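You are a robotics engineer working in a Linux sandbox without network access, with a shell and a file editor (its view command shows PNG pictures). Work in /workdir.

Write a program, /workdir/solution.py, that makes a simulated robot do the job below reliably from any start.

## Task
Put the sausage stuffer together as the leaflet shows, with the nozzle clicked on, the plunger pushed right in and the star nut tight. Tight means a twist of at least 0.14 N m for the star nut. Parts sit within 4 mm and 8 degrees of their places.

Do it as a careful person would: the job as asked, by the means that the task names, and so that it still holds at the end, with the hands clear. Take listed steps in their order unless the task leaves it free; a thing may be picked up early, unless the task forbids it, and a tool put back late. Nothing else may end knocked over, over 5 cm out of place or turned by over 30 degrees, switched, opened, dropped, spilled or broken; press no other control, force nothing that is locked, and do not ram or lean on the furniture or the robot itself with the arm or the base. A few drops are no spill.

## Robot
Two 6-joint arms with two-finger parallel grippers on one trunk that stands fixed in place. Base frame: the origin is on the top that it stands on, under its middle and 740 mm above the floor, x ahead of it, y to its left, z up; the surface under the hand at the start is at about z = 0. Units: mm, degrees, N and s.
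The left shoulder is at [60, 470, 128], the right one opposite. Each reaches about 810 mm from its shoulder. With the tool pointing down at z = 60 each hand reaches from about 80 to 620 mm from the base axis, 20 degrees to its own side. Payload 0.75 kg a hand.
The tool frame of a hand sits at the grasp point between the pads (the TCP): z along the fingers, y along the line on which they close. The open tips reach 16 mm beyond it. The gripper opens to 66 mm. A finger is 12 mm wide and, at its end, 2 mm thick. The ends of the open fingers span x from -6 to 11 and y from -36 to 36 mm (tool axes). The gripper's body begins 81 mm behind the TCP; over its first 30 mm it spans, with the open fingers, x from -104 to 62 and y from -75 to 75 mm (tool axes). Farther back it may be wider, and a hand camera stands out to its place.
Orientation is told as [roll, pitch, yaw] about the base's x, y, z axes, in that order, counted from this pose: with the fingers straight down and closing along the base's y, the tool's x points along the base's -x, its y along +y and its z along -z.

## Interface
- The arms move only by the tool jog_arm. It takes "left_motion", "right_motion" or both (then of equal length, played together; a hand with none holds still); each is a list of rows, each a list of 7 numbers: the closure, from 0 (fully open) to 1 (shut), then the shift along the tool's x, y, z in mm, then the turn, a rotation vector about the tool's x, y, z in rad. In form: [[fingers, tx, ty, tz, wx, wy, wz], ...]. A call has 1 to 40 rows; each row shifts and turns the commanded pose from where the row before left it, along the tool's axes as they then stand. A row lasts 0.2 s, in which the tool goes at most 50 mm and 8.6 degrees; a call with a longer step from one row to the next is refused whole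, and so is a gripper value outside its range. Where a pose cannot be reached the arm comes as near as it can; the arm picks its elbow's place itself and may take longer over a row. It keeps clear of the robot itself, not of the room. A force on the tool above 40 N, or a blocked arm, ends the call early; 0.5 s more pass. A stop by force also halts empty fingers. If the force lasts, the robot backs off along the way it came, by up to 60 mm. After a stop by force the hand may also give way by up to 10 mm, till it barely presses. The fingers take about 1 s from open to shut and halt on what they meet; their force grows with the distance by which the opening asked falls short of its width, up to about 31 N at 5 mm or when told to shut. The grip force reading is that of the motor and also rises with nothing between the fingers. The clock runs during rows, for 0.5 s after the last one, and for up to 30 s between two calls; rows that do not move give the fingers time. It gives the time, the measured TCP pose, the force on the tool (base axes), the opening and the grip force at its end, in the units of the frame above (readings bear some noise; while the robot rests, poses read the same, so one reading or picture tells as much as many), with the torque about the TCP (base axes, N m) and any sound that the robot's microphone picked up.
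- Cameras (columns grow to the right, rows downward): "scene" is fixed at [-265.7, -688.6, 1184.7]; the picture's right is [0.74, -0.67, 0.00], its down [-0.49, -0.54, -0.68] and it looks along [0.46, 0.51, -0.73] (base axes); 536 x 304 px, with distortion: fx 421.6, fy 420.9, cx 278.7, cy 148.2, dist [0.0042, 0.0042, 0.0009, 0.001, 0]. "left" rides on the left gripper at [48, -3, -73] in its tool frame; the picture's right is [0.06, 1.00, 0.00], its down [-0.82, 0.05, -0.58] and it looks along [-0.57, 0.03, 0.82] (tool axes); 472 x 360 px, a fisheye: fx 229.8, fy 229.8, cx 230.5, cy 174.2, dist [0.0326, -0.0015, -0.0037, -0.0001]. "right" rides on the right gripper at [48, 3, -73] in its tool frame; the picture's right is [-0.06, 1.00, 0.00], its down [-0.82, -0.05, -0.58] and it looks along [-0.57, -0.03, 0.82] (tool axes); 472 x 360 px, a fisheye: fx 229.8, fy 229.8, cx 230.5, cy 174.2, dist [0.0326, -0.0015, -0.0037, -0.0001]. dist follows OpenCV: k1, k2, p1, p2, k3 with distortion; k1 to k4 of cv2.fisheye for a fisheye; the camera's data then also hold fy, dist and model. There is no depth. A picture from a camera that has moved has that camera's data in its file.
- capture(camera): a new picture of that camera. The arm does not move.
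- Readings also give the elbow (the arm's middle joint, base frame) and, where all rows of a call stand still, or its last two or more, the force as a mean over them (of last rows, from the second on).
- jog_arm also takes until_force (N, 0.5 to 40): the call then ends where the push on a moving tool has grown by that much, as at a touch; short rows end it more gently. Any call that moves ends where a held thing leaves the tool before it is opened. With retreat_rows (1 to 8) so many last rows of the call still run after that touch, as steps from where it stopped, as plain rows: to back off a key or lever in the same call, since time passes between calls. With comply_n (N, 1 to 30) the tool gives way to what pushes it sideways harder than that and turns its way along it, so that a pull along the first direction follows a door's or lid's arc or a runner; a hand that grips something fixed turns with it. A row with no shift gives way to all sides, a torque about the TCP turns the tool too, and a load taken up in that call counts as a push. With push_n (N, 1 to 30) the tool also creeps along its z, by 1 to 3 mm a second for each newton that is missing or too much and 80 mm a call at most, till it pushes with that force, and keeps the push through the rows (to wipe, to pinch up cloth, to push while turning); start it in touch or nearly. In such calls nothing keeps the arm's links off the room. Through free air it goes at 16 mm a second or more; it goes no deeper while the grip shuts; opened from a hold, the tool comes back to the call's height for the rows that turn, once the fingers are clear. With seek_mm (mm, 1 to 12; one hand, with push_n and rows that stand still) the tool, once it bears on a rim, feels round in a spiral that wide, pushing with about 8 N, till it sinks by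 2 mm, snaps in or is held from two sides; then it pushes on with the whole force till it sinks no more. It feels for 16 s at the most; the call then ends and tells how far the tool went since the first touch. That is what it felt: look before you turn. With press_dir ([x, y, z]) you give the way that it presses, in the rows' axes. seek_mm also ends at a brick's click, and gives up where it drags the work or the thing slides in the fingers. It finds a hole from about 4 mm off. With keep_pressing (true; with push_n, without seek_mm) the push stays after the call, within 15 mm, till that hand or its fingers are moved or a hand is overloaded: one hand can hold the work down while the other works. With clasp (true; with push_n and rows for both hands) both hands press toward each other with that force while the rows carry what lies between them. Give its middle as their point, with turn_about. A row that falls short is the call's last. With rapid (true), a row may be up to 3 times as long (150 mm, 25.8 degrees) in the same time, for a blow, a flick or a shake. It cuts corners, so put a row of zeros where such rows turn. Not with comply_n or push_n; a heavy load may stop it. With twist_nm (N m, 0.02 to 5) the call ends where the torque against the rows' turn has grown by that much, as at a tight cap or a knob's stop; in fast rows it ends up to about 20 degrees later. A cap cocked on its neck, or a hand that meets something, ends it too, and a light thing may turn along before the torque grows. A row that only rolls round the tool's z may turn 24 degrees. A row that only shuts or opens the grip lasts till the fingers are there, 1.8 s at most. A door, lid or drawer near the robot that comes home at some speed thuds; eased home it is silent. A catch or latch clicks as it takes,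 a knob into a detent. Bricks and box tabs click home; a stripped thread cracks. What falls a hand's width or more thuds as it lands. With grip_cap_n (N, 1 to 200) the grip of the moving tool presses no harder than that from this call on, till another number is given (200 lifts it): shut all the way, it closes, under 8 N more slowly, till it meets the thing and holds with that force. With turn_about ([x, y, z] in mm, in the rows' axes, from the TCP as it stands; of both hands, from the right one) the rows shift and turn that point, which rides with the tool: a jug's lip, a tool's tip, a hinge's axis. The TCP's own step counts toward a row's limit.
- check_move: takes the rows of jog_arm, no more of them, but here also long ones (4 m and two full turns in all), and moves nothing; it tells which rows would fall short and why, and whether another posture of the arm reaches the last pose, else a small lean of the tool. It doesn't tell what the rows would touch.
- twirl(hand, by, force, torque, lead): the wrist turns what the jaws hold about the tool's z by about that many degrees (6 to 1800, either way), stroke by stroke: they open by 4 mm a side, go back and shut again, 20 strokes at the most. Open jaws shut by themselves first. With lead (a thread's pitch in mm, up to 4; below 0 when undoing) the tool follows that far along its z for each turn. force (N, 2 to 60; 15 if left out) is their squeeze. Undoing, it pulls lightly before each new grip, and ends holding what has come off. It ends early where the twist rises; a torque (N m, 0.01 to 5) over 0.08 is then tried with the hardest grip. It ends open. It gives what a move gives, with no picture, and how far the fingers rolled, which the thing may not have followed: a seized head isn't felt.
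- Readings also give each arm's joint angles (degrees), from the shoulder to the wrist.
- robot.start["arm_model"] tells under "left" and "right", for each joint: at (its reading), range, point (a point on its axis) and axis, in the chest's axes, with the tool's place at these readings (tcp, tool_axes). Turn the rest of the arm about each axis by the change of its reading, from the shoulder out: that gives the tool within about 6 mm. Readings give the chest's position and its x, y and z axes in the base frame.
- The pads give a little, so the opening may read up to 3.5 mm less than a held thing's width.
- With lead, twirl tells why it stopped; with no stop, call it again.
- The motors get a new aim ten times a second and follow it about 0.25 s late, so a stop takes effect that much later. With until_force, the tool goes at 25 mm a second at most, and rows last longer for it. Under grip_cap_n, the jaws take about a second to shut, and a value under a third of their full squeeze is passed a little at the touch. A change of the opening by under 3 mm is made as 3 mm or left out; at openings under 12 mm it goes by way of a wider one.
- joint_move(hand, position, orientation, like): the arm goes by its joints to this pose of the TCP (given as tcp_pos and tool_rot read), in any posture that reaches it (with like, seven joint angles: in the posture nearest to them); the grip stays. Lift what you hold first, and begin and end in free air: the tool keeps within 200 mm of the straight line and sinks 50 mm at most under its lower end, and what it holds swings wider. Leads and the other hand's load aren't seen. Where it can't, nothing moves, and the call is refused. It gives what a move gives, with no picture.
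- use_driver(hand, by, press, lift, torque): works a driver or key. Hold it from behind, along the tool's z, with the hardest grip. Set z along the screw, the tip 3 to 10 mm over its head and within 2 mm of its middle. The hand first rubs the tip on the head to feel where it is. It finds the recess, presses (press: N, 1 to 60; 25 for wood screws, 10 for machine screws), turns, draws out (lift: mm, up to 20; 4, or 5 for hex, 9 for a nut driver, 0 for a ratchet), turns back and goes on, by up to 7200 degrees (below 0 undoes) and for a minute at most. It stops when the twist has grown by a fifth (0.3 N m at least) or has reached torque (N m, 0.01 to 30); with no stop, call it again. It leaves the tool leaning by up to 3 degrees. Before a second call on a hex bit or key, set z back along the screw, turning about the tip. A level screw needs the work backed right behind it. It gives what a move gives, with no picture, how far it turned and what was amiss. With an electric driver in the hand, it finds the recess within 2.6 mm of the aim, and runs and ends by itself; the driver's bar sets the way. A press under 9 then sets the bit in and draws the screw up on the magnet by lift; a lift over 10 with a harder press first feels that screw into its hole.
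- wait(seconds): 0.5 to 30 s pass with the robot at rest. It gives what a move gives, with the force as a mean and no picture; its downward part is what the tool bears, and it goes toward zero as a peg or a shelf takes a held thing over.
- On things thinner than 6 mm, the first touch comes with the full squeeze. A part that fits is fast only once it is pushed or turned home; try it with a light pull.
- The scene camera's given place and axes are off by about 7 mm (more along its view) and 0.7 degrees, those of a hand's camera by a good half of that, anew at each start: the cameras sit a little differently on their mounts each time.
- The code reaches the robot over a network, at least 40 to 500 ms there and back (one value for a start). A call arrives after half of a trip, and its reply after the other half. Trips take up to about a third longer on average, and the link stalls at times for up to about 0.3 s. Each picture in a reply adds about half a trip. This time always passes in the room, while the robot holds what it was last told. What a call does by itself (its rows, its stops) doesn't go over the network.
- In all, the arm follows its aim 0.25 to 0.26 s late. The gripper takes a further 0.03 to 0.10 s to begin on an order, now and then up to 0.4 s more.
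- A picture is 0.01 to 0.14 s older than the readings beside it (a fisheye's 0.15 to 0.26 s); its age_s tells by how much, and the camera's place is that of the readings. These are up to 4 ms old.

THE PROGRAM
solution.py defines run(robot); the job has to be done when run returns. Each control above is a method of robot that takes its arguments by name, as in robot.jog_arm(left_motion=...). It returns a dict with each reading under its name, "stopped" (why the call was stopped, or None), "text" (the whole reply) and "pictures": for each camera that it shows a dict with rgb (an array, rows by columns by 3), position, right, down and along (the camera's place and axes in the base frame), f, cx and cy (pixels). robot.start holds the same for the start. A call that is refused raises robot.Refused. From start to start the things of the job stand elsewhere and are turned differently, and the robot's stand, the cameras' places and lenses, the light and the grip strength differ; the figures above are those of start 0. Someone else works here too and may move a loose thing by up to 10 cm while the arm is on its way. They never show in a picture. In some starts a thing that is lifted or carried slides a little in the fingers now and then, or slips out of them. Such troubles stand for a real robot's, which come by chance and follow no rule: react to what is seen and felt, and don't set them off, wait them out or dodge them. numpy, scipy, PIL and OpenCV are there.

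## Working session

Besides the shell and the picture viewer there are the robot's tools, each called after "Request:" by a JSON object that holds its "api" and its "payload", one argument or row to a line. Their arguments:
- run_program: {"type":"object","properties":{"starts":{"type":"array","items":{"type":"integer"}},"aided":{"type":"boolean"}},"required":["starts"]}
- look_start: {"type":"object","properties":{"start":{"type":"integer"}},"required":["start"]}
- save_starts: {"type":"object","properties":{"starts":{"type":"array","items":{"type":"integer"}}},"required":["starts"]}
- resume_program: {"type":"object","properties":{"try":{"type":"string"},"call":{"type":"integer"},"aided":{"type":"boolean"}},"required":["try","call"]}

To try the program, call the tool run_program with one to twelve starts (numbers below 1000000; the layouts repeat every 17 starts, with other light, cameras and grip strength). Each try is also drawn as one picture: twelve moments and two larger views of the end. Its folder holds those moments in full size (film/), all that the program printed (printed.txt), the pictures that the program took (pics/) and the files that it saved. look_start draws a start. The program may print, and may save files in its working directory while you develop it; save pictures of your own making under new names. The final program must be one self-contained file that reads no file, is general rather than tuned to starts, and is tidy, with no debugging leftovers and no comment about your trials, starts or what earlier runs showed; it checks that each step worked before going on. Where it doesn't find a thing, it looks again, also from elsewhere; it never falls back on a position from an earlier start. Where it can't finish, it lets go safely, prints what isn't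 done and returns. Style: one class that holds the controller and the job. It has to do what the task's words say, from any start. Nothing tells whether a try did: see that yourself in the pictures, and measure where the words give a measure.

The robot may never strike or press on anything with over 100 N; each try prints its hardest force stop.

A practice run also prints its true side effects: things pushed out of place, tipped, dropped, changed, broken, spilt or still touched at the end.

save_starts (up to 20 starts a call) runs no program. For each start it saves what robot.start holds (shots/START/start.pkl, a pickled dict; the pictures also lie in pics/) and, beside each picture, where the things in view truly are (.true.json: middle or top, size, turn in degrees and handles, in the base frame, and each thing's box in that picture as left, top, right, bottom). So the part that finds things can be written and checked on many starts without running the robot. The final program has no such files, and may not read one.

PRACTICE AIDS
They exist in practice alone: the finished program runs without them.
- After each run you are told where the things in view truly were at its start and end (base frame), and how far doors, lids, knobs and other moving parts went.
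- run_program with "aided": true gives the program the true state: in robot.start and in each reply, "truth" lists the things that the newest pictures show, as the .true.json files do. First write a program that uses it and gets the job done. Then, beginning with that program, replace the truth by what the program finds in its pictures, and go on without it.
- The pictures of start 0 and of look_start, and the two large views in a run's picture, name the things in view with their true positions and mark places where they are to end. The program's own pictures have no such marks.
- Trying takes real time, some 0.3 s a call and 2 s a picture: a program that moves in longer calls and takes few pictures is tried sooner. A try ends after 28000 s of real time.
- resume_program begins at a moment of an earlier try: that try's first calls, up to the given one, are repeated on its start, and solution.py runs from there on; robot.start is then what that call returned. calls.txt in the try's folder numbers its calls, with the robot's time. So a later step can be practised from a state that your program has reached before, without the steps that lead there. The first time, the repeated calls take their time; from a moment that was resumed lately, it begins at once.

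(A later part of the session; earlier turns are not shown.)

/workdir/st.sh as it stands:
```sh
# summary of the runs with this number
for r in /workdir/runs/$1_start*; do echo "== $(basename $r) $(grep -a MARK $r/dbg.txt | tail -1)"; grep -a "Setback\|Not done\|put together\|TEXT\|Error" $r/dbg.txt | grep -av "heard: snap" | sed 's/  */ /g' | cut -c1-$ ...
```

Request:
{"api": "run_program", "payload": {
  "starts": [21,24,26,27,28,33],
  "aided": true
}}

```text
start 21: the program ran to its end; ended at 1620 s after 949 calls; force stops 0; side effects: none; picture: runs/034_start21/film.png
truly, at the start (base frame, mm): stuffer barrel middle [100.0, 159.0, 42.0], turned 22.0 degrees; plunger middle [123.0, -172.0, 33.0], turned -117.0 degrees; stuffer lever middle [393.0, -205.0, 6.0], turned -175.0 degrees; sausage nozzle middle [195.0, 370.0, 30.0], turned -108.0 degrees; star nut middle [376.0, 300.0, 11.0], turned 18.0 degrees; plunger rest middle [126.0, -165.0, 14.0], turned -117.0 degrees; nozzle rest middle [195.0, 364.0, 13.0], turned -88.0 degrees; barrel rest middle [96.0, 159.0, 15.0], turned -68.0 degrees; lever rest middle [380.0, -290.0, 8.0], turned 180.0 degrees; leaflet middle [608.0, 157.0, 133.0], turned -90.0 degrees
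truly, at the end (base frame, mm): stuffer barrel middle [319.0, 119.0, 68.0], turned -179.0 degrees; plunger middle [319.0, 57.0, 68.0], turned -90.0 degrees; stuffer lever middle [300.0, -21.0, 78.0], turned 145.0 degrees; sausage nozzle middle [319.0, 225.0, 68.0], turned 179.0 degrees; star nut middle [390.0, -85.0, 93.0], turned 100.0 degrees; nozzle rest middle [196.0, 363.0, 13.0], turned -94.0 degrees; lever rest middle [380.0, -290.0, 8.0], turned 180.0 degrees; meat basin middle [580.0, 580.0, 36.0], turned -90.0 degrees; plunger rest middle [126.0, -165.0, 14.0], turned -118.0 degrees; barrel rest middle [96.0, 159.0, 15.0], turned -68.0 degrees

start 24: the program ran to its end; ended at 1901 s after 1468 calls; force stops 0; side effects: none; picture: runs/034_start24/film.png
truly, at the start (base frame, mm): stuffer barrel middle [227.0, 212.0, 42.0], turned 33.0 degrees; plunger middle [199.0, -20.0, 33.0], turned -66.0 degrees; stuffer lever middle [431.0, -126.0, 6.0], turned -136.0 degrees; sausage nozzle middle [463.0, 399.0, 30.0], turned -146.0 degrees; star nut middle [547.0, 420.0, 11.0], turned -43.0 degrees; plunger rest middle [196.0, -13.0, 14.0], turned -66.0 degrees; barrel rest middle [223.0, 212.0, 15.0], turned -57.0 degrees; lever rest middle [485.0, -195.0, 8.0], turned -178.0 degrees; nozzle rest middle [460.0, 395.0, 13.0], turned -126.0 degrees; leaflet middle [649.0, 166.0, 133.0], turned -92.0 degrees
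truly, at the end (base frame, mm): stuffer barrel middle [419.0, 219.0, 68.0], turned -1.0 degrees; plunger middle [420.0, 158.0, 68.0], turned -90.0 degrees; stuffer lever middle [400.0, 80.0, 78.0], turned 144.0 degrees; sausage nozzle middle [419.0, 325.0, 68.0], turned 0.0 degrees; star nut middle [490.0, 15.0, 93.0], turned -155.0 degrees; nozzle rest middle [460.0, 395.0, 13.0], turned -126.0 degrees; barrel rest middle [223.0, 212.0, 15.0], turned -57.0 degrees; lever rest middle [485.0, -195.0, 8.0], turned -178.0 degrees

start 26: the program ran to its end; ended at 1703 s after 1203 calls; force stops 0; side effects: none; picture: runs/034_start26/film.png
truly, at the start (base frame, mm): stuffer barrel middle [285.0, 239.0, 42.0], turned 5.0 degrees; plunger middle [244.0, -76.0, 33.0], turned -96.0 degrees; stuffer lever middle [491.0, -247.0, 18.0], turned 20.0 degrees; sausage nozzle middle [459.0, 365.0, 30.0], turned -113.0 degrees; star nut middle [473.0, 284.0, 11.0], turned -106.0 degrees; barrel rest middle [281.0, 241.0, 15.0], turned -85.0 degrees; plunger rest middle [244.0, -68.0, 14.0], turned -96.0 degrees; nozzle rest middle [459.0, 360.0, 13.0], turned -93.0 degrees; leaflet middle [682.0, 111.0, 133.0], turned -86.0 degrees; lever rest middle [467.0, -280.0, 8.0], turned -169.0 degrees
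truly, at the end (base frame, mm): stuffer barrel middle [419.0, 119.0, 68.0], turned -1.0 degrees; plunger middle [420.0, 58.0, 68.0], turned -90.0 degrees; stuffer lever middle [400.0, -20.0, 78.0], turned 144.0 degrees; star nut middle [490.0, -85.0, 93.0], turned 93.0 degrees; nozzle rest middle [459.0, 360.0, 13.0], turned -93.0 degrees; barrel rest middle [281.0, 241.0, 15.0], turned -85.0 degrees; lever rest middle [467.0, -280.0, 8.0], turned -169.0 degrees

start 27: the program ran to its end; ended at 1704 s after 1102 calls; force stops 0; side effects: none; picture: runs/034_start27/film.png
truly, at the start (base frame, mm): stuffer barrel middle [250.0, 193.0, 42.0], turned 34.0 degrees; plunger middle [184.0, -123.0, 33.0], turned -52.0 degrees; stuffer lever middle [443.0, -280.0, 7.0], turned -60.0 degrees; sausage nozzle middle [386.0, 302.0, 30.0], turned -82.0 degrees; star nut middle [438.0, 386.0, 11.0], turned -140.0 degrees; plunger rest middle [179.0, -117.0, 14.0], turned -52.0 degrees; nozzle rest middle [389.0, 298.0, 13.0], turned -62.0 degrees; barrel rest middle [246.0, 193.0, 15.0], turned -56.0 degrees; lever rest middle [505.0, -295.0, 8.0], turned -154.0 degrees; leaflet middle [673.0, 120.0, 133.0], turned -85.0 degrees
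truly, at the end (base frame, mm): stuffer barrel middle [420.0, 119.0, 68.0], turned -1.0 degrees; plunger middle [421.0, 58.0, 67.0], turned -90.0 degrees; stuffer lever middle [401.0, -20.0, 78.0], turned 144.0 degrees; sausage nozzle middle [420.0, 225.0, 68.0], turned 1.0 degrees; star nut middle [490.0, -85.0, 93.0], turned 90.0 degrees; nozzle rest middle [389.0, 298.0, 13.0], turned -62.0 degrees; barrel rest middle [246.0, 193.0, 15.0], turned -55.0 degrees; lever rest middle [505.0, -295.0, 8.0], turned -154.0 degrees; plunger rest middle [179.0, -118.0, 14.0], turned -52.0 degrees

start 28: the program ran to its end; ended at 1656 s after 1063 calls; force stops 0; side effects: none; picture: runs/034_start28/film.png
truly, at the start (base frame, mm): stuffer barrel middle [257.0, 228.0, 42.0], turned -30.0 degrees; plunger middle [191.0, -33.0, 33.0], turned -88.0 degrees; stuffer lever middle [496.0, -252.0, 9.0], turned 28.0 degrees; sausage nozzle middle [468.0, 366.0, 30.0], turned -85.0 degrees; star nut middle [496.0, 244.0, 11.0], turned -123.0 degrees; plunger rest middle [191.0, -25.0, 14.0], turned -88.0 degrees; barrel rest middle [255.0, 231.0, 15.0], turned -120.0 degrees; nozzle rest middle [470.0, 361.0, 13.0], turned -65.0 degrees; leaflet middle [655.0, 57.0, 133.0], turned -90.0 degrees; lever rest middle [587.0, -239.0, 8.0], turned 147.0 degrees
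truly, at the end (base frame, mm): stuffer barrel middle [420.0, 119.0, 68.0], turned -1.0 degrees; plunger middle [420.0, 58.0, 68.0], turned -90.0 degrees; stuffer lever middle [400.0, -20.0, 78.0], turned 144.0 degrees; sausage nozzle middle [419.0, 225.0, 67.0], turned 1.0 degrees; star nut middle [490.0, -85.0, 93.0], turned -89.0 degrees; nozzle rest middle [470.0, 361.0, 13.0], turned -65.0 degrees; barrel rest middle [256.0, 231.0, 15.0], turned -120.0 degrees; lever rest middle [587.0, -239.0, 8.0], turned 147.0 degrees

start 33: the program ran to its end; ended at 1367 s after 929 calls; force stops 0; side effects: none; picture: runs/034_start33/film.png
truly, at the start (base frame, mm): stuffer barrel middle [198.0, 203.0, 42.0], turned 23.0 degrees; plunger middle [241.0, -41.0, 33.0], turned -67.0 degrees; stuffer lever middle [462.0, -177.0, 15.0], turned 37.0 degrees; sausage nozzle middle [298.0, 368.0, 30.0], turned -146.0 degrees; star nut middle [444.0, 368.0, 11.0], turned 71.0 degrees; nozzle rest middle [295.0, 363.0, 13.0], turned -126.0 degrees; barrel rest middle [194.0, 203.0, 15.0], turned -67.0 degrees; lever rest middle [472.0, -216.0, 8.0], turned 171.0 degrees
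truly, at the end (base frame, mm): stuffer barrel middle [420.0, 219.0, 68.0], turned -1.0 degrees; plunger middle [420.0, 158.0, 68.0], turned -90.0 degrees; stuffer lever middle [401.0, 79.0, 78.0], turned 144.0 degrees; sausage nozzle middle [420.0, 325.0, 67.0], turned 177.0 degrees; star nut middle [490.0, 15.0, 93.0], turned 147.0 degrees; nozzle rest middle [295.0, 363.0, 13.0], turned -126.0 degrees; barrel rest middle [194.0, 203.0, 15.0], turned -67.0 degrees; lever rest middle [472.0, -215.0, 8.0], turned 171.0 degrees
```

```bash
cd /workdir && ls && wc -l src/* && sh st.sh 034 160 | head -80
```

```text
__pycache__
lg.sh
mk.sh
pics
runs
shots
solution.py
src
st.sh
start0
tmp
   75 src/a_geo.py
  125 src/b_shape.py
  127 src/c_find.py
   96 src/c_things.py
  160 src/c_vision.py
   79 src/d_arm.py
  163 src/e_motion.py
  134 src/f_look.py
  277 src/g_hand.py
  343 src/h_job.py
 1579 total
== 034_start21 MARK tighten_nut call 948 t=1614
Setback INJECT lay down barrel
Setback while seating the barrel: there is no room to lay the barrel down
Setback while moving the nut aside: the nut has moved
Setback INJECT lay down nozzle
Setback INJECT lay down plunger
Setback while putting the plunger in: there is no room to lay the plunger down
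Setback INJECT lay down lever
Setback while putting the lever on: there is no room to lay the lever down
Setback INJECT lay down nut
The stuffer is put together.
== 034_start24 MARK tighten_nut call 1467 t=1896
Setback INJECT lay down barrel
Setback INJECT lay down nozzle
Setback INJECT lay down plunger
Setback while putting the plunger in: there is no room to lay the plunger down
Setback INJECT lay down lever
 [526] TEXT stopped in row 7 (left hand): the held thing left the tool; the commanded pose is now the measured one ['stopped in row 7 (left hand): the held thin
Setback while putting the lever on: stopped in row 7 (left hand): the held thing left the tool; the commanded pose is now the measured one
Setback while putting the lever on: the lever does not sit in its place
Setback INJECT lay down nut
Setback while starting the nut: the nut does not go on the stud
The stuffer is put together.
== 034_start26 MARK tighten_nut call 1202 t=1697
Setback INJECT lay down barrel
Setback INJECT lay down nozzle
Setback INJECT lay down plunger
Setback INJECT lay down lever
Setback while putting the lever on: there is no room to lay the lever down
Setback INJECT lay down nut
The stuffer is put together.
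== 034_start27 MARK tighten_nut call 1101 t=1698
Setback INJECT lay down barrel
Setback while seating the barrel: there is no room to lay the barrel down
Setback INJECT lay down nozzle
Setback INJECT lay down plunger
 [406] TEXT stopped in row 7 (right hand): the held thing left the tool; the commanded pose is now the measured one ['heard: thud', 'stopped in row 7 (right han
Setback while putting the plunger in: stopped in row 7 (right hand): the held thing left the tool; the commanded pose is now the measured one
Setback INJECT lay down lever
Setback while putting the lever on: there is no room to lay the lever down
Setback INJECT lay down nut
The stuffer is put together.
== 034_start28 MARK tighten_nut call 1062 t=1651
Setback INJECT lay down barrel
Setback while moving the nut aside: the nut has moved
Setback INJECT lay down nozzle
Setback INJECT lay down plunger
Setback INJECT lay down lever
Setback while putting the lever on: there is no room to lay the lever down
Setback INJECT lay down nut
The stuffer is put together.
== 034_start33 MARK tighten_nut call 928 t=1361
Setback INJECT lay down barrel
Setback while seating the barrel: there is no room to lay the barrel down
Setback INJECT lay down nozzle
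Setback INJECT lay down plunger
Setback while putting the plunger in: there is no room to lay the plunger down
Setback INJECT lay down lever
Setback while putting the lever on: there is no room to lay the lever down
Setback INJECT lay down nut
The stuffer is put together.
```

```bash
cd /workdir && cat mk.sh && cat tmp/dbg.py && cat tmp/x3.py && cat tmp/xa.py && cat src/h_job.py
```

```text
cd /workdir; cat src/a_geo.py src/b_shape.py src/c_things.py src/c_vision.py src/c_find.py src/[d-h]_*.py "$@" > solution.py; python3 -m py_compile solution.py


import pickle, time as _time, base64, zlib, traceback
np.set_printoptions(suppress=True,linewidth=200,precision=1)
def dd(T): return untwist(T)*[1,1,1,57.3,57.3,57.3]
import builtins
_out=open('dbg.txt','w')
def print(*a,**k): builtins.print(*[round(float(x),2) if isinstance(x,(float,np.floating)) else x for x in a],**k,file=_out); _out.flush()
class Proxy:
    def __init__(s,r): s._r=r; s.n=0; s.start=r.start; s.Refused=r.Refused; s.calls=[]
    def __getattr__(s,k):
        f=getattr(s._r,k)
        def g(**a):
            r=f(**a); s.n+=1
            s.calls.append((s.n,k,a,{q:x for q,x in r.items() if q not in('pictures','truth')}))
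            extra=[l for l in r['text'].split('\n') if not l.startswith(('time_s','left_','right_','chest','left joints','right joints'))]
            if (extra and k!='capture') or r['stopped']: print('   [%d] TEXT'%s.n,r['stopped'],extra)
            return r
        return g
class Dev(Assembler):
    log=[]
    def __init__(s,robot):
        super().__init__(Proxy(robot))
        if 'STATE' in globals():
            st=pickle.loads(zlib.decompress(base64.b64decode(STATE))); s.robot.n=st.pop('n'); vars(s).update(st)
            s.reading=s.robot._r.start
            if 'left_tcp_pos' not in s.reading: s.reading=st['reading']
    def mark(s,tag):
        st={k:v for k,v in vars(s).items() if k not in('robot',)}; st['n']=s.robot.n
        st['reading']={k:x for k,x in s.reading.items() if k not in('pictures','truth')}
        pickle.dump(st,open('state_%s.pkl'%tag,'wb')); print('MARK',tag,'call',s.robot.n,'t=%.0f'%s.reading['time_s'])
    def note(s,tag,view=None,found=None,*more):
        vs=view if isinstance(view,list) and view and isinstance(view[0],Record) else [view] if isinstance(view,Record) and hasattr(view,'lens') else []
        if vs:
            name='base' if tag=='base' else more[0]; view=vs[0]
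            for v in vs: v.fits=getattr(v,'fits',[])+[(name,inv(v.pose)@found.pose)]
            if tag=='base': print('  base#%d %s sup %.2f w %d'%(view.n,view.hand,found.support,found.weight),dd(inv(s.places['base'])@found.pose))
            else: print('  %s#%s s%.2f w%d l%.2f'%(tag,','.join(str(v.n) for v in vs),found.support,found.weight,getattr(found,'likeness',0)),found.pose[:3,3],'ypr %.1f %.1f %.1f'%(heading(found.pose[:,0]),np.degrees(np.arcsin(found.pose[2,0])),np.degrees(np.arcsin(found.pose[2,1]))),*more)
        else: print('%.0fs [%d]'%(s.reading['time_s'],s.robot.n),tag,*[x for x in (view,found,*more) if x is not None])
    def snap(s,hand):
        v=super().snap(hand); v.n=len(s.log); v.reading={k:x for k,x in s.reading.items() if k!='pictures'}; v.places=dict(s.places)
        v.arms=pickle.loads(pickle.dumps(s.arms)); s.log.append(v)
        for o in s.log[:-(17 if 'leaflet' not in s.places else 6)]:
            if o.light is not None: o.colour=o.light=o.edge_maps=o.tones=None
        return v
    def dump(s):
        for v in s.log: v.colour=v.light=v.edge_maps=v.tones=None
        pickle.dump(dict(views=s.log,places=s.places,arms=s.arms,calls=s.robot.calls),open('log.pkl','wb'))
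def run(robot):
    a=Dev(robot); t=_time.process_time()
    try: script(a)
    except Exception: print(traceback.format_exc()); builtins.print(traceback.format_exc()[-300:])
    finally: a.dump(); print('cpu',_time.process_time()-t,'rss MB',__import__('resource').getrusage(0).ru_maxrss/1024)
def script(a): a.run()
def script(a):
    done=set(); orig=a.fetch
    def fetch(name,hand,goals):
        orig(name,hand,goals)
        if name not in done:
            done.add(name); print('Setback INJECT lay down',name); a.empty_hands(); orig(name,hand,goals)
    type(a).fetch=lambda s,*k: fetch(*k)
    a.run()

    # ------------------------------------------------------------ the job

    def seat(self, name):
        """Where a part belongs; the lever's place goes with the plunger's pin."""
        base = self.places["base"]
        if name == "lever":
            return base @ lever_seat(apply(inv(base) @ self.places["plunger"], PIN))
        return base @ SEATS[name]

    def check(self, name, views, doubt, mm=3.0, degrees=4.0):
        """Measures a part and makes sure that it sits in its place."""
        if not self.measure(name, views, doubt):
            raise Setback(f"the {name} does not show in its place")
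        miss = inv(self.seat(name)) @ self.places[name]
        axes = {"barrel": [X], "nozzle": [X], "nut": [Z]}.get(name, [X, Z])
        if np.linalg.norm(miss[:3, 3]) > mm or max(angle(miss[:3, :3] @ axis, axis) for axis in axes) > degrees:
            raise Setback(f"the {name} does not sit in its place")

    def fit_barrel(self):
        """Lowers the barrel with the front cradle between its collar and its shoulder."""
        hand, seat = "left", self.seat("barrel")
        arm, neck = self.arms[hand], (-57, 0, 0)
        self.fetch("barrel", hand, [seat, shift(z=60) @ seat])
        seat = self.seat("barrel")
        self.travel(hand, seat @ shift(5, 0, 72) @ inv(arm.grip))
        self.orient(hand)
        self.bring(hand, seat @ shift(5, 0, 55), within=(1.5, 3))
        self.bring(hand, seat @ shift(2, 0, 31), neck)
        self.orient(hand)
        arm.touching = True
        # The shoulder feels along the cradle till the collar is past its top, then leaves it to clear the slot's floor.
        self.glide(hand, seat @ shift(-2, 0, 30) @ inv(arm.grip), speed=5)
        self.note("down", dd(self.held(hand, seat)), self.reading[hand + "_force"])
        self.sink(hand, apply(arm.grip, neck), seat[2, 3] + 21, 3, -2 * seat[:3, 0])
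        self.orient(hand)
        self.note("down", dd(self.held(hand, seat)), self.reading[hand + "_force"])
        if apply(self.held(hand, seat), neck)[2] > 23:
            raise Setback("the barrel's collar rests on the cradle")
        for height in (19.5, 6):
            self.glide(hand, seat @ shift(1.2, 0, height) @ inv(arm.grip), speed=5)
            self.note("down", dd(self.held(hand, seat)), self.reading[hand + "_force"])
        for side in (-1, 1, -1):
            self.sink(hand, arm.grip[:3, 3], seat[2, 3] - 3, 3, 1.5 * side * seat[:3, 0])
            self.orient(hand)
            self.note("down", dd(self.held(hand, seat)), self.reading[hand + "_force"])
            if apply(self.held(hand, seat), neck)[2] < 2.2:
                self.release(hand)
                return self.check("barrel", self.orient(hand), spread(2, (0.1, 1.5, 1)), degrees=2.0)
        raise Setback("the barrel jams in the cradles")

    def fit_nozzle(self):
        """Pushes the nozzle on the barrel's outlet, harder and harder, till it clicks."""
        hand, seat = "left", self.seat("nozzle")
        arm, mouth = self.arms[hand], (42.5, 0, 0)
        self.fetch("nozzle", hand, [seat, seat @ shift(-30, 0, 30)])
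        seat = self.seat("nozzle")
        self.travel(hand, seat @ shift(-45, 0, 25) @ inv(arm.grip))
        self.orient(hand)
        self.bring(hand, seat @ shift(-26, 0, 0), mouth, (1, 1))
        self.orient(hand)
        self.bring(hand, seat @ shift(-19, 0, 0), mouth, (0.9, 0.9))
        arm.way_out, self.clicked = -35 * seat[:3, 0], False
        for depth in (16, 13, 10, 7):
            self.settle(hand, seat @ shift(-depth) @ inv(arm.grip), apply(arm.grip, mouth), (0.8, 0.8), tries=3, spare=np.inf)
            arm.touching = True
            self.note("enter", depth, dd(self.held(hand, seat)), self.reading[hand + "_force"])
        for force in (7, 11, 15, 18, 21, 24, 27, 30):
            depth, clicked = self.held(hand, seat)[0, 3], self.clicked
            self.press(hand, seat @ shift(min(depth + 2, 0)) @ inv(arm.grip), apply(arm.grip, mouth), force * seat[:3, 0] - force / 10 * Z)
            self.note("push", force, dd(self.held(hand, seat)), self.reading[hand + "_force"])
            if clicked or force >= 11 and self.held(hand, seat)[0, 3] < -10:
                break
        if not self.clicked:
            raise Setback("the nozzle does not click on")
        self.release(hand)

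    def check_nozzle(self):
        seat = self.seat("nozzle")
        view = self.look("left", apply(seat, (45, 0, 0)), 190, heading(seat[:, 0]) + 50, 30)
        self.check("barrel", [view], spread(1.5, (0.1, 0.7, 0.7)), 4.0)
        self.check("nozzle", [view], spread(2.5, (0.1, 1.5, 1.5)), 3.5, 6.0)

    def fit_plunger(self):
        """Lays the plunger's rod in the guide and slides its head into the barrel, watched by the other hand."""
        hand, watcher, seat = "right", "left", self.seat("plunger")
        arm, head, entry = self.arms[hand], (-108, 0, 0), shift(133, 0, 0.2)
        self.fetch("plunger", hand, [seat @ entry @ shift(z=50), seat @ entry @ shift(-55)])
        self.mark("plungerheld")
        seat = self.seat("plunger")
        entry = seat @ entry
        self.travel(hand, entry @ shift(z=65) @ inv(arm.grip))
        self.orient(hand)
        self.bring(hand, entry @ shift(z=45), within=(1.5, 3))
        self.aim_at(watcher, apply(entry, (-100, 0, 0)), 210, heading(seat[:, 0]) + 70, 45)
        self.orient(hand, watcher)
        self.bring(hand, entry @ shift(z=18), (-68, 0, 0))
        self.sink(hand, apply(arm.grip, (-68, 0, 0)), seat[2, 3] + 4, 3)
        arm.touching = False
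        for _ in range(2):
            self.bring(hand, entry @ shift(*head) @ turn(Y, -1.5) @ inv(shift(*head)), head, (1.0, 1.0))
            self.orient(hand, watcher)
        # The head enters with the shoulder at rest, whose friction would make it jump.
        for depth in (2, 5, 8, 11, 14):
            self.settle(hand, entry @ shift(-depth) @ inv(arm.grip), apply(arm.grip, head), (0.8, 0.8), tries=3, spare=np.inf)
            arm.touching = depth > 4
            self.note("enter", depth, dd(self.held(hand, entry)), apply(self.held(hand, entry), head) - head, self.reading[hand + "_force"])
        for depth in (20, 29, 40):
            arm.way_out = seat[:3, 0] * depth
            self.glide(hand, entry @ shift(-depth) @ inv(arm.grip), speed=5)
            self.note("slide", depth, dd(self.held(hand, entry)), self.reading[hand + "_force"])
            if self.held(hand, entry)[0, 3] > 7 - depth:
                break
        self.orient(hand, watcher)
        self.note("in", dd(self.held(hand, entry)), self.reading[hand + "_force"])
        arm.way_out = -seat[:3, 0] * self.held(hand, entry)[0, 3]
        if self.held(hand, entry)[0, 3] > -28:
            raise Setback("the plunger's head catches on the barrel")
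        self.release(hand)

    def push_plunger(self):
        """Pushes the plunger right in, with the fingers against the end of its rod."""
        hand, seat = "right", self.seat("plunger")
        arm, pusher = self.arms[hand], upright((108, 0, -6), 180, 22) @ shift(1.3, 0, -16)
        out = (inv(seat) @ self.places["plunger"])[0, 3]
        if out < 1.6:
            return
        self.park("left")
        self.travel(hand, seat @ shift(out + 15, 0, 45) @ pusher)
        self.measure("plunger", self.orient(hand), spread((6, 0.5, 0.5), (1.5, 0.3, 0.3)))
        out = max((inv(seat) @ self.places["plunger"])[0, 3], 1)
        self.fingers(hand, 6)
        self.glide(hand, seat @ shift(out + 10) @ pusher, speed=12)
        self.settle(hand, seat @ shift(out + 10) @ pusher, TIP, (1.5, 1.5))
        for depth in np.linspace(out, 1, int(out / 25) + 2):
            self.glide(hand, seat @ shift(depth) @ pusher, speed=8)
            self.places["plunger"] = seat @ shift(depth)
            self.note("shove", depth, dd(inv(seat) @ self.tool(hand) @ inv(pusher)), self.reading[hand + "_force"])
        arm.touching = True
        for force in (4, 8):
            self.press(hand, seat @ shift(-1) @ pusher, TIP, -force * seat[:3, 0])
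            self.note("shove", force, dd(inv(seat) @ self.tool(hand) @ inv(pusher)), self.reading[hand + "_force"])
        self.press(hand, self.tool(hand), TIP, np.zeros(3))
        arm.touching = False
        self.glide(hand, seat @ shift(15) @ pusher, speed=10)
        self.glide(hand, seat @ shift(15, 0, 45) @ pusher, speed=15)
        self.fingers(hand, OPENING)
        self.check("plunger", self.orient(hand), spread((6, 0.5, 0.5), (1.5, 0.3, 0.3)), 2.5, 6.0)

    def onto_stud(self, hand, seat, mouth):
        """Lines the mouth of the held part's hole up over the stud, by the cameras of both hands, and sinks it on.

        A part that lands on the stud's tip slides outward, so the aim lies a little inward.
        """
        arm, tip = self.arms[hand], apply(self.places["base"], STUD)
        axes = turn(Z, heading(tip - SHOULDER[hand]))[:3, :3]
        for aside in ((-0.6, 0, 0), (-0.6, 0, 0), (-1.8, 0, 0), (-0.6, 1.3, 0), (-0.6, -1.3, 0), (0.7, 0, 0)):
            aim = tip + axes @ aside
            hover = shift(*aim - apply(seat, mouth)) @ seat
            for height, within in ((10, (1, 2)), (4, (0.4, 1.5)), (4, (0.3, 1.5)), (4, (0.3, 1.5))):
                self.bring(hand, shift(z=height) @ hover, mouth, within)
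                self.orient(hand, OTHER[hand])
                miss = apply(self.tool(hand) @ arm.grip, mouth) - aim
                self.note("over", miss)
                if np.hypot(*miss[:2]) < 0.7 and 1 < miss[2] < 7:
                    break
            ends = []
            for force in (0, 2.5, -2.5, 0):    # on the stud, it does not yield to a push from either side
                self.sink(hand, apply(arm.grip, mouth), tip[2] - 7, 2, force * axes[:, 1])
                ends.append(apply(self.tool(hand) @ arm.grip, mouth))
                self.note("wig", force, ends[-1] - tip)
            self.orient(hand, OTHER[hand])
            miss = apply(self.tool(hand) @ arm.grip, mouth) - tip
            self.note("on", miss)
            if miss[2] < -3 and np.hypot(*miss[:2]) < 3 and np.hypot(*(ends[2] - ends[1])[:2]) < 2.5:
                return
            arm.touching = False
            self.glide(hand, shift(z=12) @ self.tool(hand), speed=8)
        raise Setback(f"the {arm.load} does not go on the stud")

    def fit_lever(self):
        """Sinks the lever's hole on the stud, then its slot on the plunger's pin."""
        goals = [shift(z=height) @ self.seat("lever") for height in (0, 50)]
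        hand = "right" if any(option.cost < 1.5 for option in self.holds("lever", "right", goals)) else "left"
        arm, watcher, stud = self.arms[hand], OTHER[hand], apply(self.places["base"], STUD)
        self.fetch("lever", hand, goals)
        self.mark("leverheld")
        seat = self.seat("lever")
        self.travel(hand, shift(z=65) @ seat @ inv(arm.grip))
        self.orient(hand)
        self.bring(hand, shift(z=40) @ seat, HOLE, (1.5, 3))
        self.aim_at(watcher, stud, 190, slant=50)
        self.orient(hand, watcher)
        self.onto_stud(hand, seat @ turn(Y, -2), HOLE)
        self.sink(hand, arm.grip[:3, 3], seat[2, 3] + 1, 3)
        self.orient(hand, watcher)
        self.note("down", dd(self.held(hand, seat)), self.reading[hand + "_force"])
        if self.held(hand, seat)[2, 3] > 8:
            raise Setback("the lever does not go down on the pin")
        self.release(hand, 34)
        views = self.orient(hand, watcher)
        self.check("lever", views, spread((1.5, 2, 4), (3, 3, 1.5)), 3.5)
        self.measure("plunger", views, spread((3, 0.5, 0.5), (1.5, 0.3, 0.3)))

    def nut_plan(self):
        """The hand that is nearer to the stud, the nut's seat as it faces that hand, and the ends of a stroke."""
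        middle = self.seat("nut")[:3, 3]
        hand = min(SIDE, key=lambda hand: np.linalg.norm(middle - SHOULDER[hand]))
        seat = shift(*middle) @ turn(Z, heading(middle - SHOULDER[hand]))
        return hand, seat, [shift(z=15) @ seat @ turn(Z, side * SWING) for side in (1, -1)]

    def clear_nut(self):
        """Gets the nut to the side of the hand that is to turn it, before the other parts bar the way."""
        hand, _, ends = self.nut_plan()
        holds = self.holds("nut", hand, ends)
        later = [(SHAPES[name], self.places["base"] @ SEATS[name]) for name in ("nozzle", "plunger", "lever")]
        for _ in range(4):
            carrier = next((side for side in SIDE if self.arms[side].load), None)
            if not carrier:
                self.locate("nut")
                if SIDE[hand] * self.places["nut"][1, 3] > 140 and self.plan_grip("nut", hand, holds, later):
                    return
                carrier = hand if self.plan_grip("nut", hand, self.holds("nut", hand)) else OTHER[hand]
            self.pass_on("nut", carrier, hand, *((holds, later) if carrier == hand else (self.holds("nut", hand),)))
        raise Setback("the nut finds no place to wait")

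    def start_nut(self):
        """Sinks the nut on the stud and gives it a first turn."""
        hand, seat, ends = self.nut_plan()
        arm, watcher, stud = self.arms[hand], OTHER[hand], apply(self.places["base"], STUD)
        self.fetch("nut", hand, ends)
        self.mark("nutheld")
        seat = seat @ turn(Z, -20 * SIDE[hand])
        self.travel(hand, shift(z=60) @ seat @ inv(arm.grip))
        self.orient(hand)
        self.bring(hand, shift(z=35) @ seat, HUB, (1.5, 3))
        self.aim_at(watcher, stud, 190, heading(-seat[:, 0]) - 35 * SIDE[hand], 60)
        self.orient(hand, watcher)
        self.onto_stud(hand, seat, HUB)
        self.glide(hand, frame(ends[1][:3, :3], (self.tool(hand) @ arm.grip)[:3, 3]) @ inv(arm.grip), speed=15, point=arm.grip[:3, 3])
        self.release(hand, 44)
        self.check("nut", self.orient(hand, watcher), spread((2, 2, 3), (2, 2, 20)), 11.0, 8.0)

    def tighten_nut(self):
        """Turns the nut down stroke by stroke, till its twist is well beyond what the arm's own friction shows."""
        hand, seat, ends = self.nut_plan()
        arm, hold = self.arms[hand], self.holds("nut", hand, ends)[0].hold

        def tool_at(swing):
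            return frame(seat[:3, :3], self.places["nut"][:3, 3]) @ turn(Z, swing) @ hold

        def swing_to(swing):
            self.glide(hand, tool_at(swing), speed=21, point=inv(hold)[:3, 3])
            return self.reading[hand + "_torque"][2]

        self.park(OTHER[hand])
        self.travel(hand, shift(z=45) @ tool_at(SWING))
        self.spot("nut", hand, spread(3, (0.3, 0.3, 20)))
        swing_to(SWING)
        idle, twists = swing_to(-SWING), [0.0]
        for stroke in range(50):
            self.fingers(hand, 44)
            arm.touching = False
            swing_to(SWING)
            if stroke % 3 == 0:
                self.spot("nut", hand, spread(1.5, (0.3, 0.3, 20)))
            self.settle(hand, tool_at(SWING), TIP, (1.5, 2), tries=5)
            self.fingers(hand, 0)
            arm.touching = True
            down = self.places["nut"][2, 3] < seat[2, 3] + 2.5
            twists.append(0.0)
            for swing in np.linspace(SWING, -SWING, 9 if down else 2)[1:]:
                twists[-1] = max(twists[-1], swing_to(swing) - idle)
                if twists[-1] > FIRM:
                    break
            self.note("stroke", stroke, twists[-1], idle, self.places["nut"][2, 3] - seat[2, 3], self.reading[hand + "_grip_width"])
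            if down and min(twists[-2:]) > TIGHT + 0.06:
                break
        self.fingers(hand, 44)
        self.withdraw(hand)
        if twists[-1] < TIGHT:
            raise Setback("the nut does not come tight")
        self.check("nut", self.orient(hand), spread(2, (1, 1, 20)), 4.0)

    def run(self):
        steps = ((self.find_base, "finding the base"), (self.survey, "finding the parts"),
                 (self.fit_barrel, "seating the barrel"), (self.clear_nut, "moving the nut aside"),
                 (self.fit_nozzle, "clicking the nozzle on"), (self.check_nozzle, "checking the nozzle"),
                 (self.fit_plunger, "putting the plunger in"), (self.push_plunger, "pushing the plunger right in"),
                 (self.fit_lever, "putting the lever on"), (self.push_plunger, "checking the plunger"),
                 (self.start_nut, "starting the nut"), (self.tighten_nut, "tightening the nut"))
        for index, (step, what) in enumerate(steps):
            if index < getattr(self, "done", 0): continue  # self.note(
            if not self.attempt(step, what):
                print("Not done:", ", ".join(what for _, what in steps[index:]))
                break
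            self.done = index + 1  # self.note(
            self.mark(step.__name__ + "2" * (index == 9))
        else:
            print("The stuffer is put together.")
        self.attempt(self.finish, "clearing the hands")

    def attempt(self, step, what):
        """Does a step, again after each setback, and tells whether it worked in the end."""
        for count in range(ATTEMPTS):
            try:
                if count:
                    self.recover()
                if count and count % 2 == 0:    # a fresh grip may do better
                    self.empty_hands()
                step()
                return True
            except (Setback, self.robot.Refused) as setback:
                print(f"Setback while {what}: {setback}")
        return False

    def recover(self):
        """Takes stock of what the hands still hold, and brings them out into free air."""
        for hand, arm in self.arms.items():
            if arm.load and not self.gripping(hand):
                self.places[arm.load], arm.load = self.tool(hand) @ arm.grip, None
            if not arm.load:
                self.fingers(hand, min(max(self.reading[hand + "_grip_width"] + 12, 40), OPENING))
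            elif arm.way_out is not None:
                self.glide(hand, shift(*arm.way_out) @ self.tool(hand), speed=5)
            self.withdraw(hand)

    def empty_hands(self):
        for hand, arm in self.arms.items():
            if arm.load:
                self.pass_on(arm.load, hand, hand, self.holds(arm.load, hand))

    def finish(self):
        """Lays down whatever is still held and parks both hands."""
        if any(arm.load or arm.touching for arm in self.arms.values()):
            self.recover()
            self.empty_hands()
        for hand in SIDE:
            self.park(hand)


def run(robot):
    Assembler(robot).run()
```

```bash
cd /workdir && cat src/a_geo.py src/b_shape.py src/c_things.py
```

```text
"""Puts the sausage stuffer together: barrel, nozzle, plunger, lever and star nut.

The parts are found by fitting outline models to the hand cameras' pictures. The stuffer's base
serves as the calibration target for both arms. Units are mm, degrees, N and s; poses are 4 x 4
matrices in the robot's base frame unless told otherwise.
"""
import itertools
from types import SimpleNamespace as Record

import cv2
import numpy as np
from scipy.spatial import ConvexHull
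from scipy.spatial.transform import Rotation

X, Y, Z = np.eye(3)


# ---------------------------------------------------------------- poses

def frame(rotation=np.eye(3), origin=(0, 0, 0)):
    pose = np.eye(4)
    pose[:3, :3], pose[:3, 3] = rotation, origin
    return pose


def shift(x=0.0, y=0.0, z=0.0):
    return frame(origin=(x, y, z))


def twist(step):
    """The pose given by a shift and a rotation vector (rad)."""
    return frame(cv2.Rodrigues(np.array(step[3:], float))[0], step[:3])


def untwist(pose):
    return np.r_[pose[:3, 3], Rotation.from_matrix(pose[:3, :3]).as_rotvec()]


def turn(axis, degrees):
    return twist(np.r_[0, 0, 0, axis * np.radians(degrees)])


def inv(pose):
    return frame(pose[:3, :3].T, -pose[:3, :3].T @ pose[:3, 3])


def apply(pose, points):
    return np.asarray(points, float) @ pose[:3, :3].T + pose[:3, 3]


def adjoint(pose):
    """Carries a small twist from the pose's own axes into those of its parent."""
    rotation = pose[:3, :3]
    return np.block([[rotation, np.cross(pose[:3, 3], rotation.T).T], [0 * rotation, rotation]])


def unit(vectors):
    return vectors / (np.linalg.norm(vectors, axis=-1, keepdims=True) + 1e-12)


def angle(first, second):
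    return np.degrees(np.arccos(np.clip(unit(first) @ unit(second), -1, 1)))


def heading(vector):
    return np.degrees(np.arctan2(vector[1], vector[0]))


def spread(mm, degrees):
    """The covariance of a twist with these deviations (one number, or one for each axis)."""
    return np.diag(np.r_[np.ones(3) * mm, np.ones(3) * np.radians(degrees)] ** 2)


def between(first, second, share):
    return first @ twist(untwist(inv(first) @ second) * share)


# ---------------------------------------------------------------- shapes
# A shape has `edges` (samples: point, tangent and the normals of the two faces that meet there),
# `rings` (slices of round surfaces: centre, axis, radius, and the normal's axial and radial part),
# `skin` (points on both), `hulls` (the planes of its convex pieces) and `corners` (their points).

SAMPLE_STEP = 2.5


def shape(edges=(), rings=(), corners=()):
    edges, rings = np.array(edges, float).reshape(-1, 4, 3), np.array(rings, float).reshape(-1, 9)
    centre, axis, radius = rings[::2, :3], rings[::2, 3:6], rings[::2, 6:7]
    across = unit(np.cross(axis, (1, 2, 3)))
    skin = [edges[::2, 0]] + [centre + radius * (x * across + y * np.cross(axis, across)) for x, y, _ in circle(1)]
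    return Record(edges=edges, rings=rings, skin=np.concatenate(skin), corners=list(corners),
                  hulls=[np.unique(ConvexHull(c).equations.round(6), axis=0) for c in corners])


def edge(start, end, first, second):
    count = max(1, round(np.linalg.norm(end - start) / SAMPLE_STEP))
    return [(start + (end - start) * (k + 0.5) / count, unit(end - start), first, second) for k in range(count)]


def block(corners):
    """A convex solid with flat faces."""
    hull, edges = ConvexHull(corners), []
    for k, (face, neighbours) in enumerate(zip(hull.simplices, hull.neighbors)):
        for other in neighbours[neighbours > k]:
            normals = hull.equations[[k, other], :3]
            if angle(*normals) > 12:
                edges += edge(*hull.points[np.intersect1d(face, hull.simplices[other])], *normals)
    return shape(edges, corners=[hull.points])


def box(xs, ys, zs):
    return block(list(itertools.product(xs, ys, zs)))


def circle(radius, count=16):
    around = (np.arange(count) + 0.5) * 2 * np.pi / count
    return radius * np.c_[np.cos(around), np.sin(around), 0 * around]


def rim(outline, normal):
    """The mouth of a hole in a face with this normal."""
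    outline = np.array(outline, float)
    return shape([e for start, end in zip(outline, np.roll(outline, -1, 0)) for e in edge(start, end, normal, normal)])


def lathe(*profile):
    """A round solid about z, from its (height, radius) pairs in rising order."""
    profile = np.array(profile, float)
    runs = np.diff(profile, axis=0)
    normals = unit(np.c_[-runs[:, 1], runs[:, 0]])
    edges, rings, corners = [], [], []
    for (height, radius), first, second in zip(profile[1:], normals, normals[1:]):
        if angle(first, second) > 30:
            edges += [(radius * out + height * Z, np.cross(Z, out), first[0] * Z + first[1] * out, second[0] * Z + second[1] * out)
                      for out in circle(1, max(12, int(2 * np.pi * radius / SAMPLE_STEP)))]
    for start, run, normal in zip(profile, runs, normals):
        if normal[1] > 0.3:
            count = max(1, round(run[0] / SAMPLE_STEP))
            rings += [(0, 0, height, *Z, radius, *normal) for height, radius in start + np.outer(np.arange(count) + 0.5, run / count)]
            corners.append(np.concatenate([circle(radius) + height * Z for height, radius in (start, start + run)]))
    return shape(edges, rings, corners)


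def moved(body, pose):
    edges, rings = body.edges @ pose[:3, :3].T, body.rings.copy()
    edges[:, 0] += pose[:3, 3]
    rings[:, :3], rings[:, 3:6] = apply(pose, rings[:, :3]), rings[:, 3:6] @ pose[:3, :3].T
    return shape(edges, rings, [apply(pose, c) for c in body.corners])


def gap(body, points):
    """About how far each point lies outside the shape; below zero inside."""
    return np.min([(points @ h[:, :3].T + h[:, 3]).max(1) for h in body.hulls], axis=0)


def apart(firsts, seconds):
    """About how far apart two lists of (shape, pose) pairs are, up to 40 mm; below zero where they overlap."""
    least = 40.0
    for (body, pose), (other, place) in (*itertools.product(firsts, seconds), *itertools.product(seconds, firsts)):
        points, corners = apply(inv(pose) @ place, other.skin), np.concatenate(body.corners)
        near = ((points > corners.min(0) - max(least, 0)) & (points < corners.max(0) + max(least, 0))).all(1)
        if near.any():
            least = min(least, gap(body, points[near]).min())
    return least


def joined(*bodies, fused=False):
    """Several shapes as one. Fused ones show no edge where they touch."""
    edges = [b.edges[np.all([gap(o, b.edges[:, 0]) > 0.05 for o in bodies if o is not b], axis=0)] if fused else b.edges
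             for b in bodies]
    return shape(np.concatenate(edges), np.concatenate([b.rings for b in bodies]), [c for b in bodies for c in b.corners])


def outline(body, eye):
    """The samples of a shape that show as edges from this point: points and tangents."""
    points, tangents, first, second = body.edges.transpose(1, 0, 2)
    sight = unit(eye - points)
    facing = np.maximum((first * sight).sum(1), (second * sight).sum(1)) > 0.02
    found = [(points[facing], tangents[facing])]
    centre, axis, (radius, axial, radial) = body.rings[:, :3], body.rings[:, 3:6], body.rings[:, 6:].T[..., None]
    height = ((eye - centre) * axis).sum(1, keepdims=True)
    across = eye - centre - height * axis
    cosine = (radius - height * axial / radial) / np.linalg.norm(across, axis=1, keepdims=True)
    grazed = abs(cosine[:, 0]) < 0.98
    for side in (1, -1):
        out = cosine * unit(across) + side * np.sqrt(np.maximum(1 - cosine ** 2, 0)) * np.cross(axis, unit(across))
        found.append(((centre + radius * out)[grazed], (radial * axis - axial * out)[grazed]))
    return [np.concatenate(column) for column in zip(*found)]


def hidden(body, eye, points, margin):
    """Which of the points the shape, grown by the margin, hides from the eye."""
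    result = np.zeros(len(points), bool)
    for hull in body.hulls:
        slope = (points - eye) @ hull[:, :3].T
        crossing = -(hull[:, :3] @ eye + hull[:, 3] - margin) / np.where(slope == 0, 1e-9, slope)
        enters = np.where(slope < 0, crossing, 0).max(1)
        leaves = np.where(slope >= 0, crossing, np.inf).min(1)
        result |= (enters < leaves) & (enters < 1)
    return result


# ---------------------------------------------------------------- the things
# The base's x runs along the barrel toward the lever's post. Each long part has its x the same way
# as it lies on the base, but the lever, whose x runs from its hole to its handle.

ALONG_X = turn(Y, 90)
BASE_HEIGHT = 2.5    # of the board's lower edge over the table
BOARD_TOP, POST_TOP = 17.2, 72.4
BORE_Y, BORE_Z = -16.85, 65.2
STUD = np.array([128.0, 53.1, 91.7])    # its tip
PIN = np.array([92.6, 0.0, 0.0])    # on the plunger
HOLE = np.array([-110.5, 0.0, -3.0])    # in the lever, at its lower face
HUB = np.array([0.0, 0.0, -11.0])    # the nut's lower end
TIGHT, FIRM = 0.14, 0.3    # N m: the least twist for the nut, and the one aimed at


def cradle(xs, ys, slot, floor, top, bevel):
    """A plate that stands on the board, with a slot about the barrel's axis."""
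    ears = [block([(x, y, z) for x in xs for y, z in ((end, floor), (end, top), (BORE_Y + side * slot, floor),
                                                      (BORE_Y + side * slot, top - bevel), (BORE_Y + side * (slot + bevel), top))])
            for side, end in zip((-1, 1), ys)]
    return joined(box(xs, ys, (BOARD_TOP, floor)), *ears, fused=True)


def finger(side):
    """A finger's hull in tool axes when the grip is shut."""
    corners = [(-1.3, 0, 16), (9.1, 0, 16), (-1.3, 1.5, 16), (9.1, 1.5, 16), (-6.5, 0, 0), (12, 0, 0),
               (-25, 7, -53), (19.5, 5.8, -38), (17, 21.7, -25), (27, 6.6, -56), (27, 28, -56), (-25, 24, -56),
               (-25, 8, -81), (-25, 30, -81), (27, 8, -81), (27, 30, -81)]
    return block(np.array(corners) * (1, side, 1))


def fingertips(width):
    """The ends of both fingers, as they show in the hand's own camera."""
    corners = [(x, y, 16) for x in (-1.3, 9.1) for y in (0, 0.2)]
    corners += [(-14.8, 3.4, -25), (-14.8, 8.4, -25), (16.3, 4.6, -25), (16.3, 21.7, -25)]
    tips = joined(*[block((corners + Y * width / 2) * (1, side, 1)) for side in (1, -1)])
    tips.edges = tips.edges[tips.edges[:, 0, 2] > -23]
    return tips


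FINGERS = {side: finger(side) for side in (1, -1)}
GRIPPER_BODY = box((-40, 62), (-75, 75), (-200, -81))
WRIST = joined(box((-104, 62), (-75, 75), (-111, -81)), box((-50, 50), (-50, 50), (-230, -111)), box((35, 62), (-17, 17), (-81, -60)))
TRUNK = lathe((0, 0), (0, 48), (70, 48), (70, 25), (500, 25), (500, 0))
SLOT = [(x, side * y, 0) for side in (1, -1) for x, y in ((-48.1, 4.9), (-17.2, 4.9), (-14.2, 1.8))[::side]]
SHAPES = {
    "base": joined(
        box((-161, 161), (-81.5, 81.4), (0, BOARD_TOP)),
        cradle((-135.75, -128.05), (-50.7, 17), 12.7, 53.5, 85.4, 3.9),
        cradle((-18.8, -11), (-60.65, 26.95), 28.8, 37.2, 77, 3.8),
        cradle((43.2, 55), (-78.8, 11), 8.9, 56.1, POST_TOP, 2.9),
        moved(lathe((BOARD_TOP, 0), (BOARD_TOP, 17.3), (22.7, 17.3), (22.7, 11.7), (POST_TOP, 11.7), (POST_TOP, 3.7),
                    (STUD[2] - 0.5, 3.7), (STUD[2] - 0.5, 0)), shift(*STUD[:2]))),
    "leaflet": joined(block([(x, y, z) for x in (-215, 215) for y, z in ((0, 0), (40, 0), (165, 268), (193, 250))]),
                      box((-215, 215), (40, 193), (0, 1))),
    "barrel": moved(joined(
        lathe((-78, 0), (-78, 10), (-76.3, 11.65), (-63.5, 11.65), (-63.5, 15), (-61.3, 15), (-61.3, 12), (-51.4, 12), (-51.4, 25.9),
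              (-49.4, 27.9), (47.3, 27.9), (50.2, 33), (53.4, 33), (53.4, 27.9), (78, 27.9), (78, 0)),
        rim(circle(8.8, 20) - 78 * Z, -Z), rim(circle(25, 60) + 78 * Z, Z)), ALONG_X),
    "nozzle": moved(lathe((-42.5, 0), (-42.5, 7.9), (-1.8, 9.4), (18.3, 16.95), (42.5, 16.95), (42.5, 0)), ALONG_X),
    "plunger": joined(
        moved(lathe((-108, 0), (-108, 19.4), (-104.3, 23.5), (-82, 23.5), (-82, 0)), ALONG_X),
        box((-82, 108), (-7.75, 7.75), (-7.5, 7.5)),
        moved(lathe((7.5, 3.85), (22.6, 3.85), (25.8, 2), (25.8, 0)), shift(*PIN))),
    "lever": joined(
        block([(x, side * y, z) for x, y in ((-124.5, 8.2), (-120.7, 12), (60, 12)) for side in (1, -1) for z in (-3, 3)]),
        box((60, 124.4), (-10.9, 10.9), (-5, 4.1)),
        *[rim(np.array(points) + side * 3 * Z, side * Z) for side in (1, -1) for points in (circle(4.7, 12) + HOLE * X, SLOT)]),
    "nut": joined(
        block([apply(turn(Z, 60 * k + side * 3.2), (17.05, 0, z)) for k in range(6) for side in (1, -1) for z in (-2.2, 10.1)]),
        lathe((HUB[2], 0), (HUB[2], 8.5), (-2.2, 8.5))),
}
# For each part: the heights at which it is looked for (lying on the table, on its rest), its width in
# the grip, how far the fingers open for it, where along it and facing which way it is taken, how far
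# the fingertips reach below its middle, the lean that suits the hand, and its symmetry.
PARTS = {
    "barrel": Record(heights=(30, 41), width=55, gape=66, spots=(0,), facing=0, depth=10, lean=10, round=True, sides=1),
    "nozzle": Record(heights=(16, 30), width=33, gape=56, spots=(23,), facing=0, depth=7, lean=20, round=True, sides=1),
    "plunger": Record(heights=(18, 30), width=15, gape=40, spots=(15, 0, 28), facing=180, depth=11, lean=20, round=False, sides=1),
    "lever": Record(heights=(6, 18), width=23, gape=40, spots=(5, 15, -5, 25, -15, 35, -25), facing=180, depth=4.3, lean=5,
                    round=False, sides=1),
    "nut": Record(heights=(11,), width=31, gape=50, spots=(0,), facing=0, depth=5, lean=15, round=False, sides=6),
}
REST_HEIGHT = 32.0    # the parts' rests have no model; none is higher than this


def lever_seat(pin):
    """Where the lever lies on the base when the plunger's pin stands at this point."""
    return shift(*STUD[:2], POST_TOP) @ turn(Z, heading(pin - STUD)) @ shift(*-HOLE)


SEATS = {"barrel": shift(-75.9, BORE_Y, BORE_Z), "nozzle": shift(-180.5, BORE_Y, BORE_Z), "plunger": shift(-16, BORE_Y, BORE_Z - 0.7),
         "nut": shift(*STUD[:2], POST_TOP + 6) @ shift(*-HUB)}
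SEATS["lever"] = lever_seat(apply(SEATS["plunger"], PIN))
```

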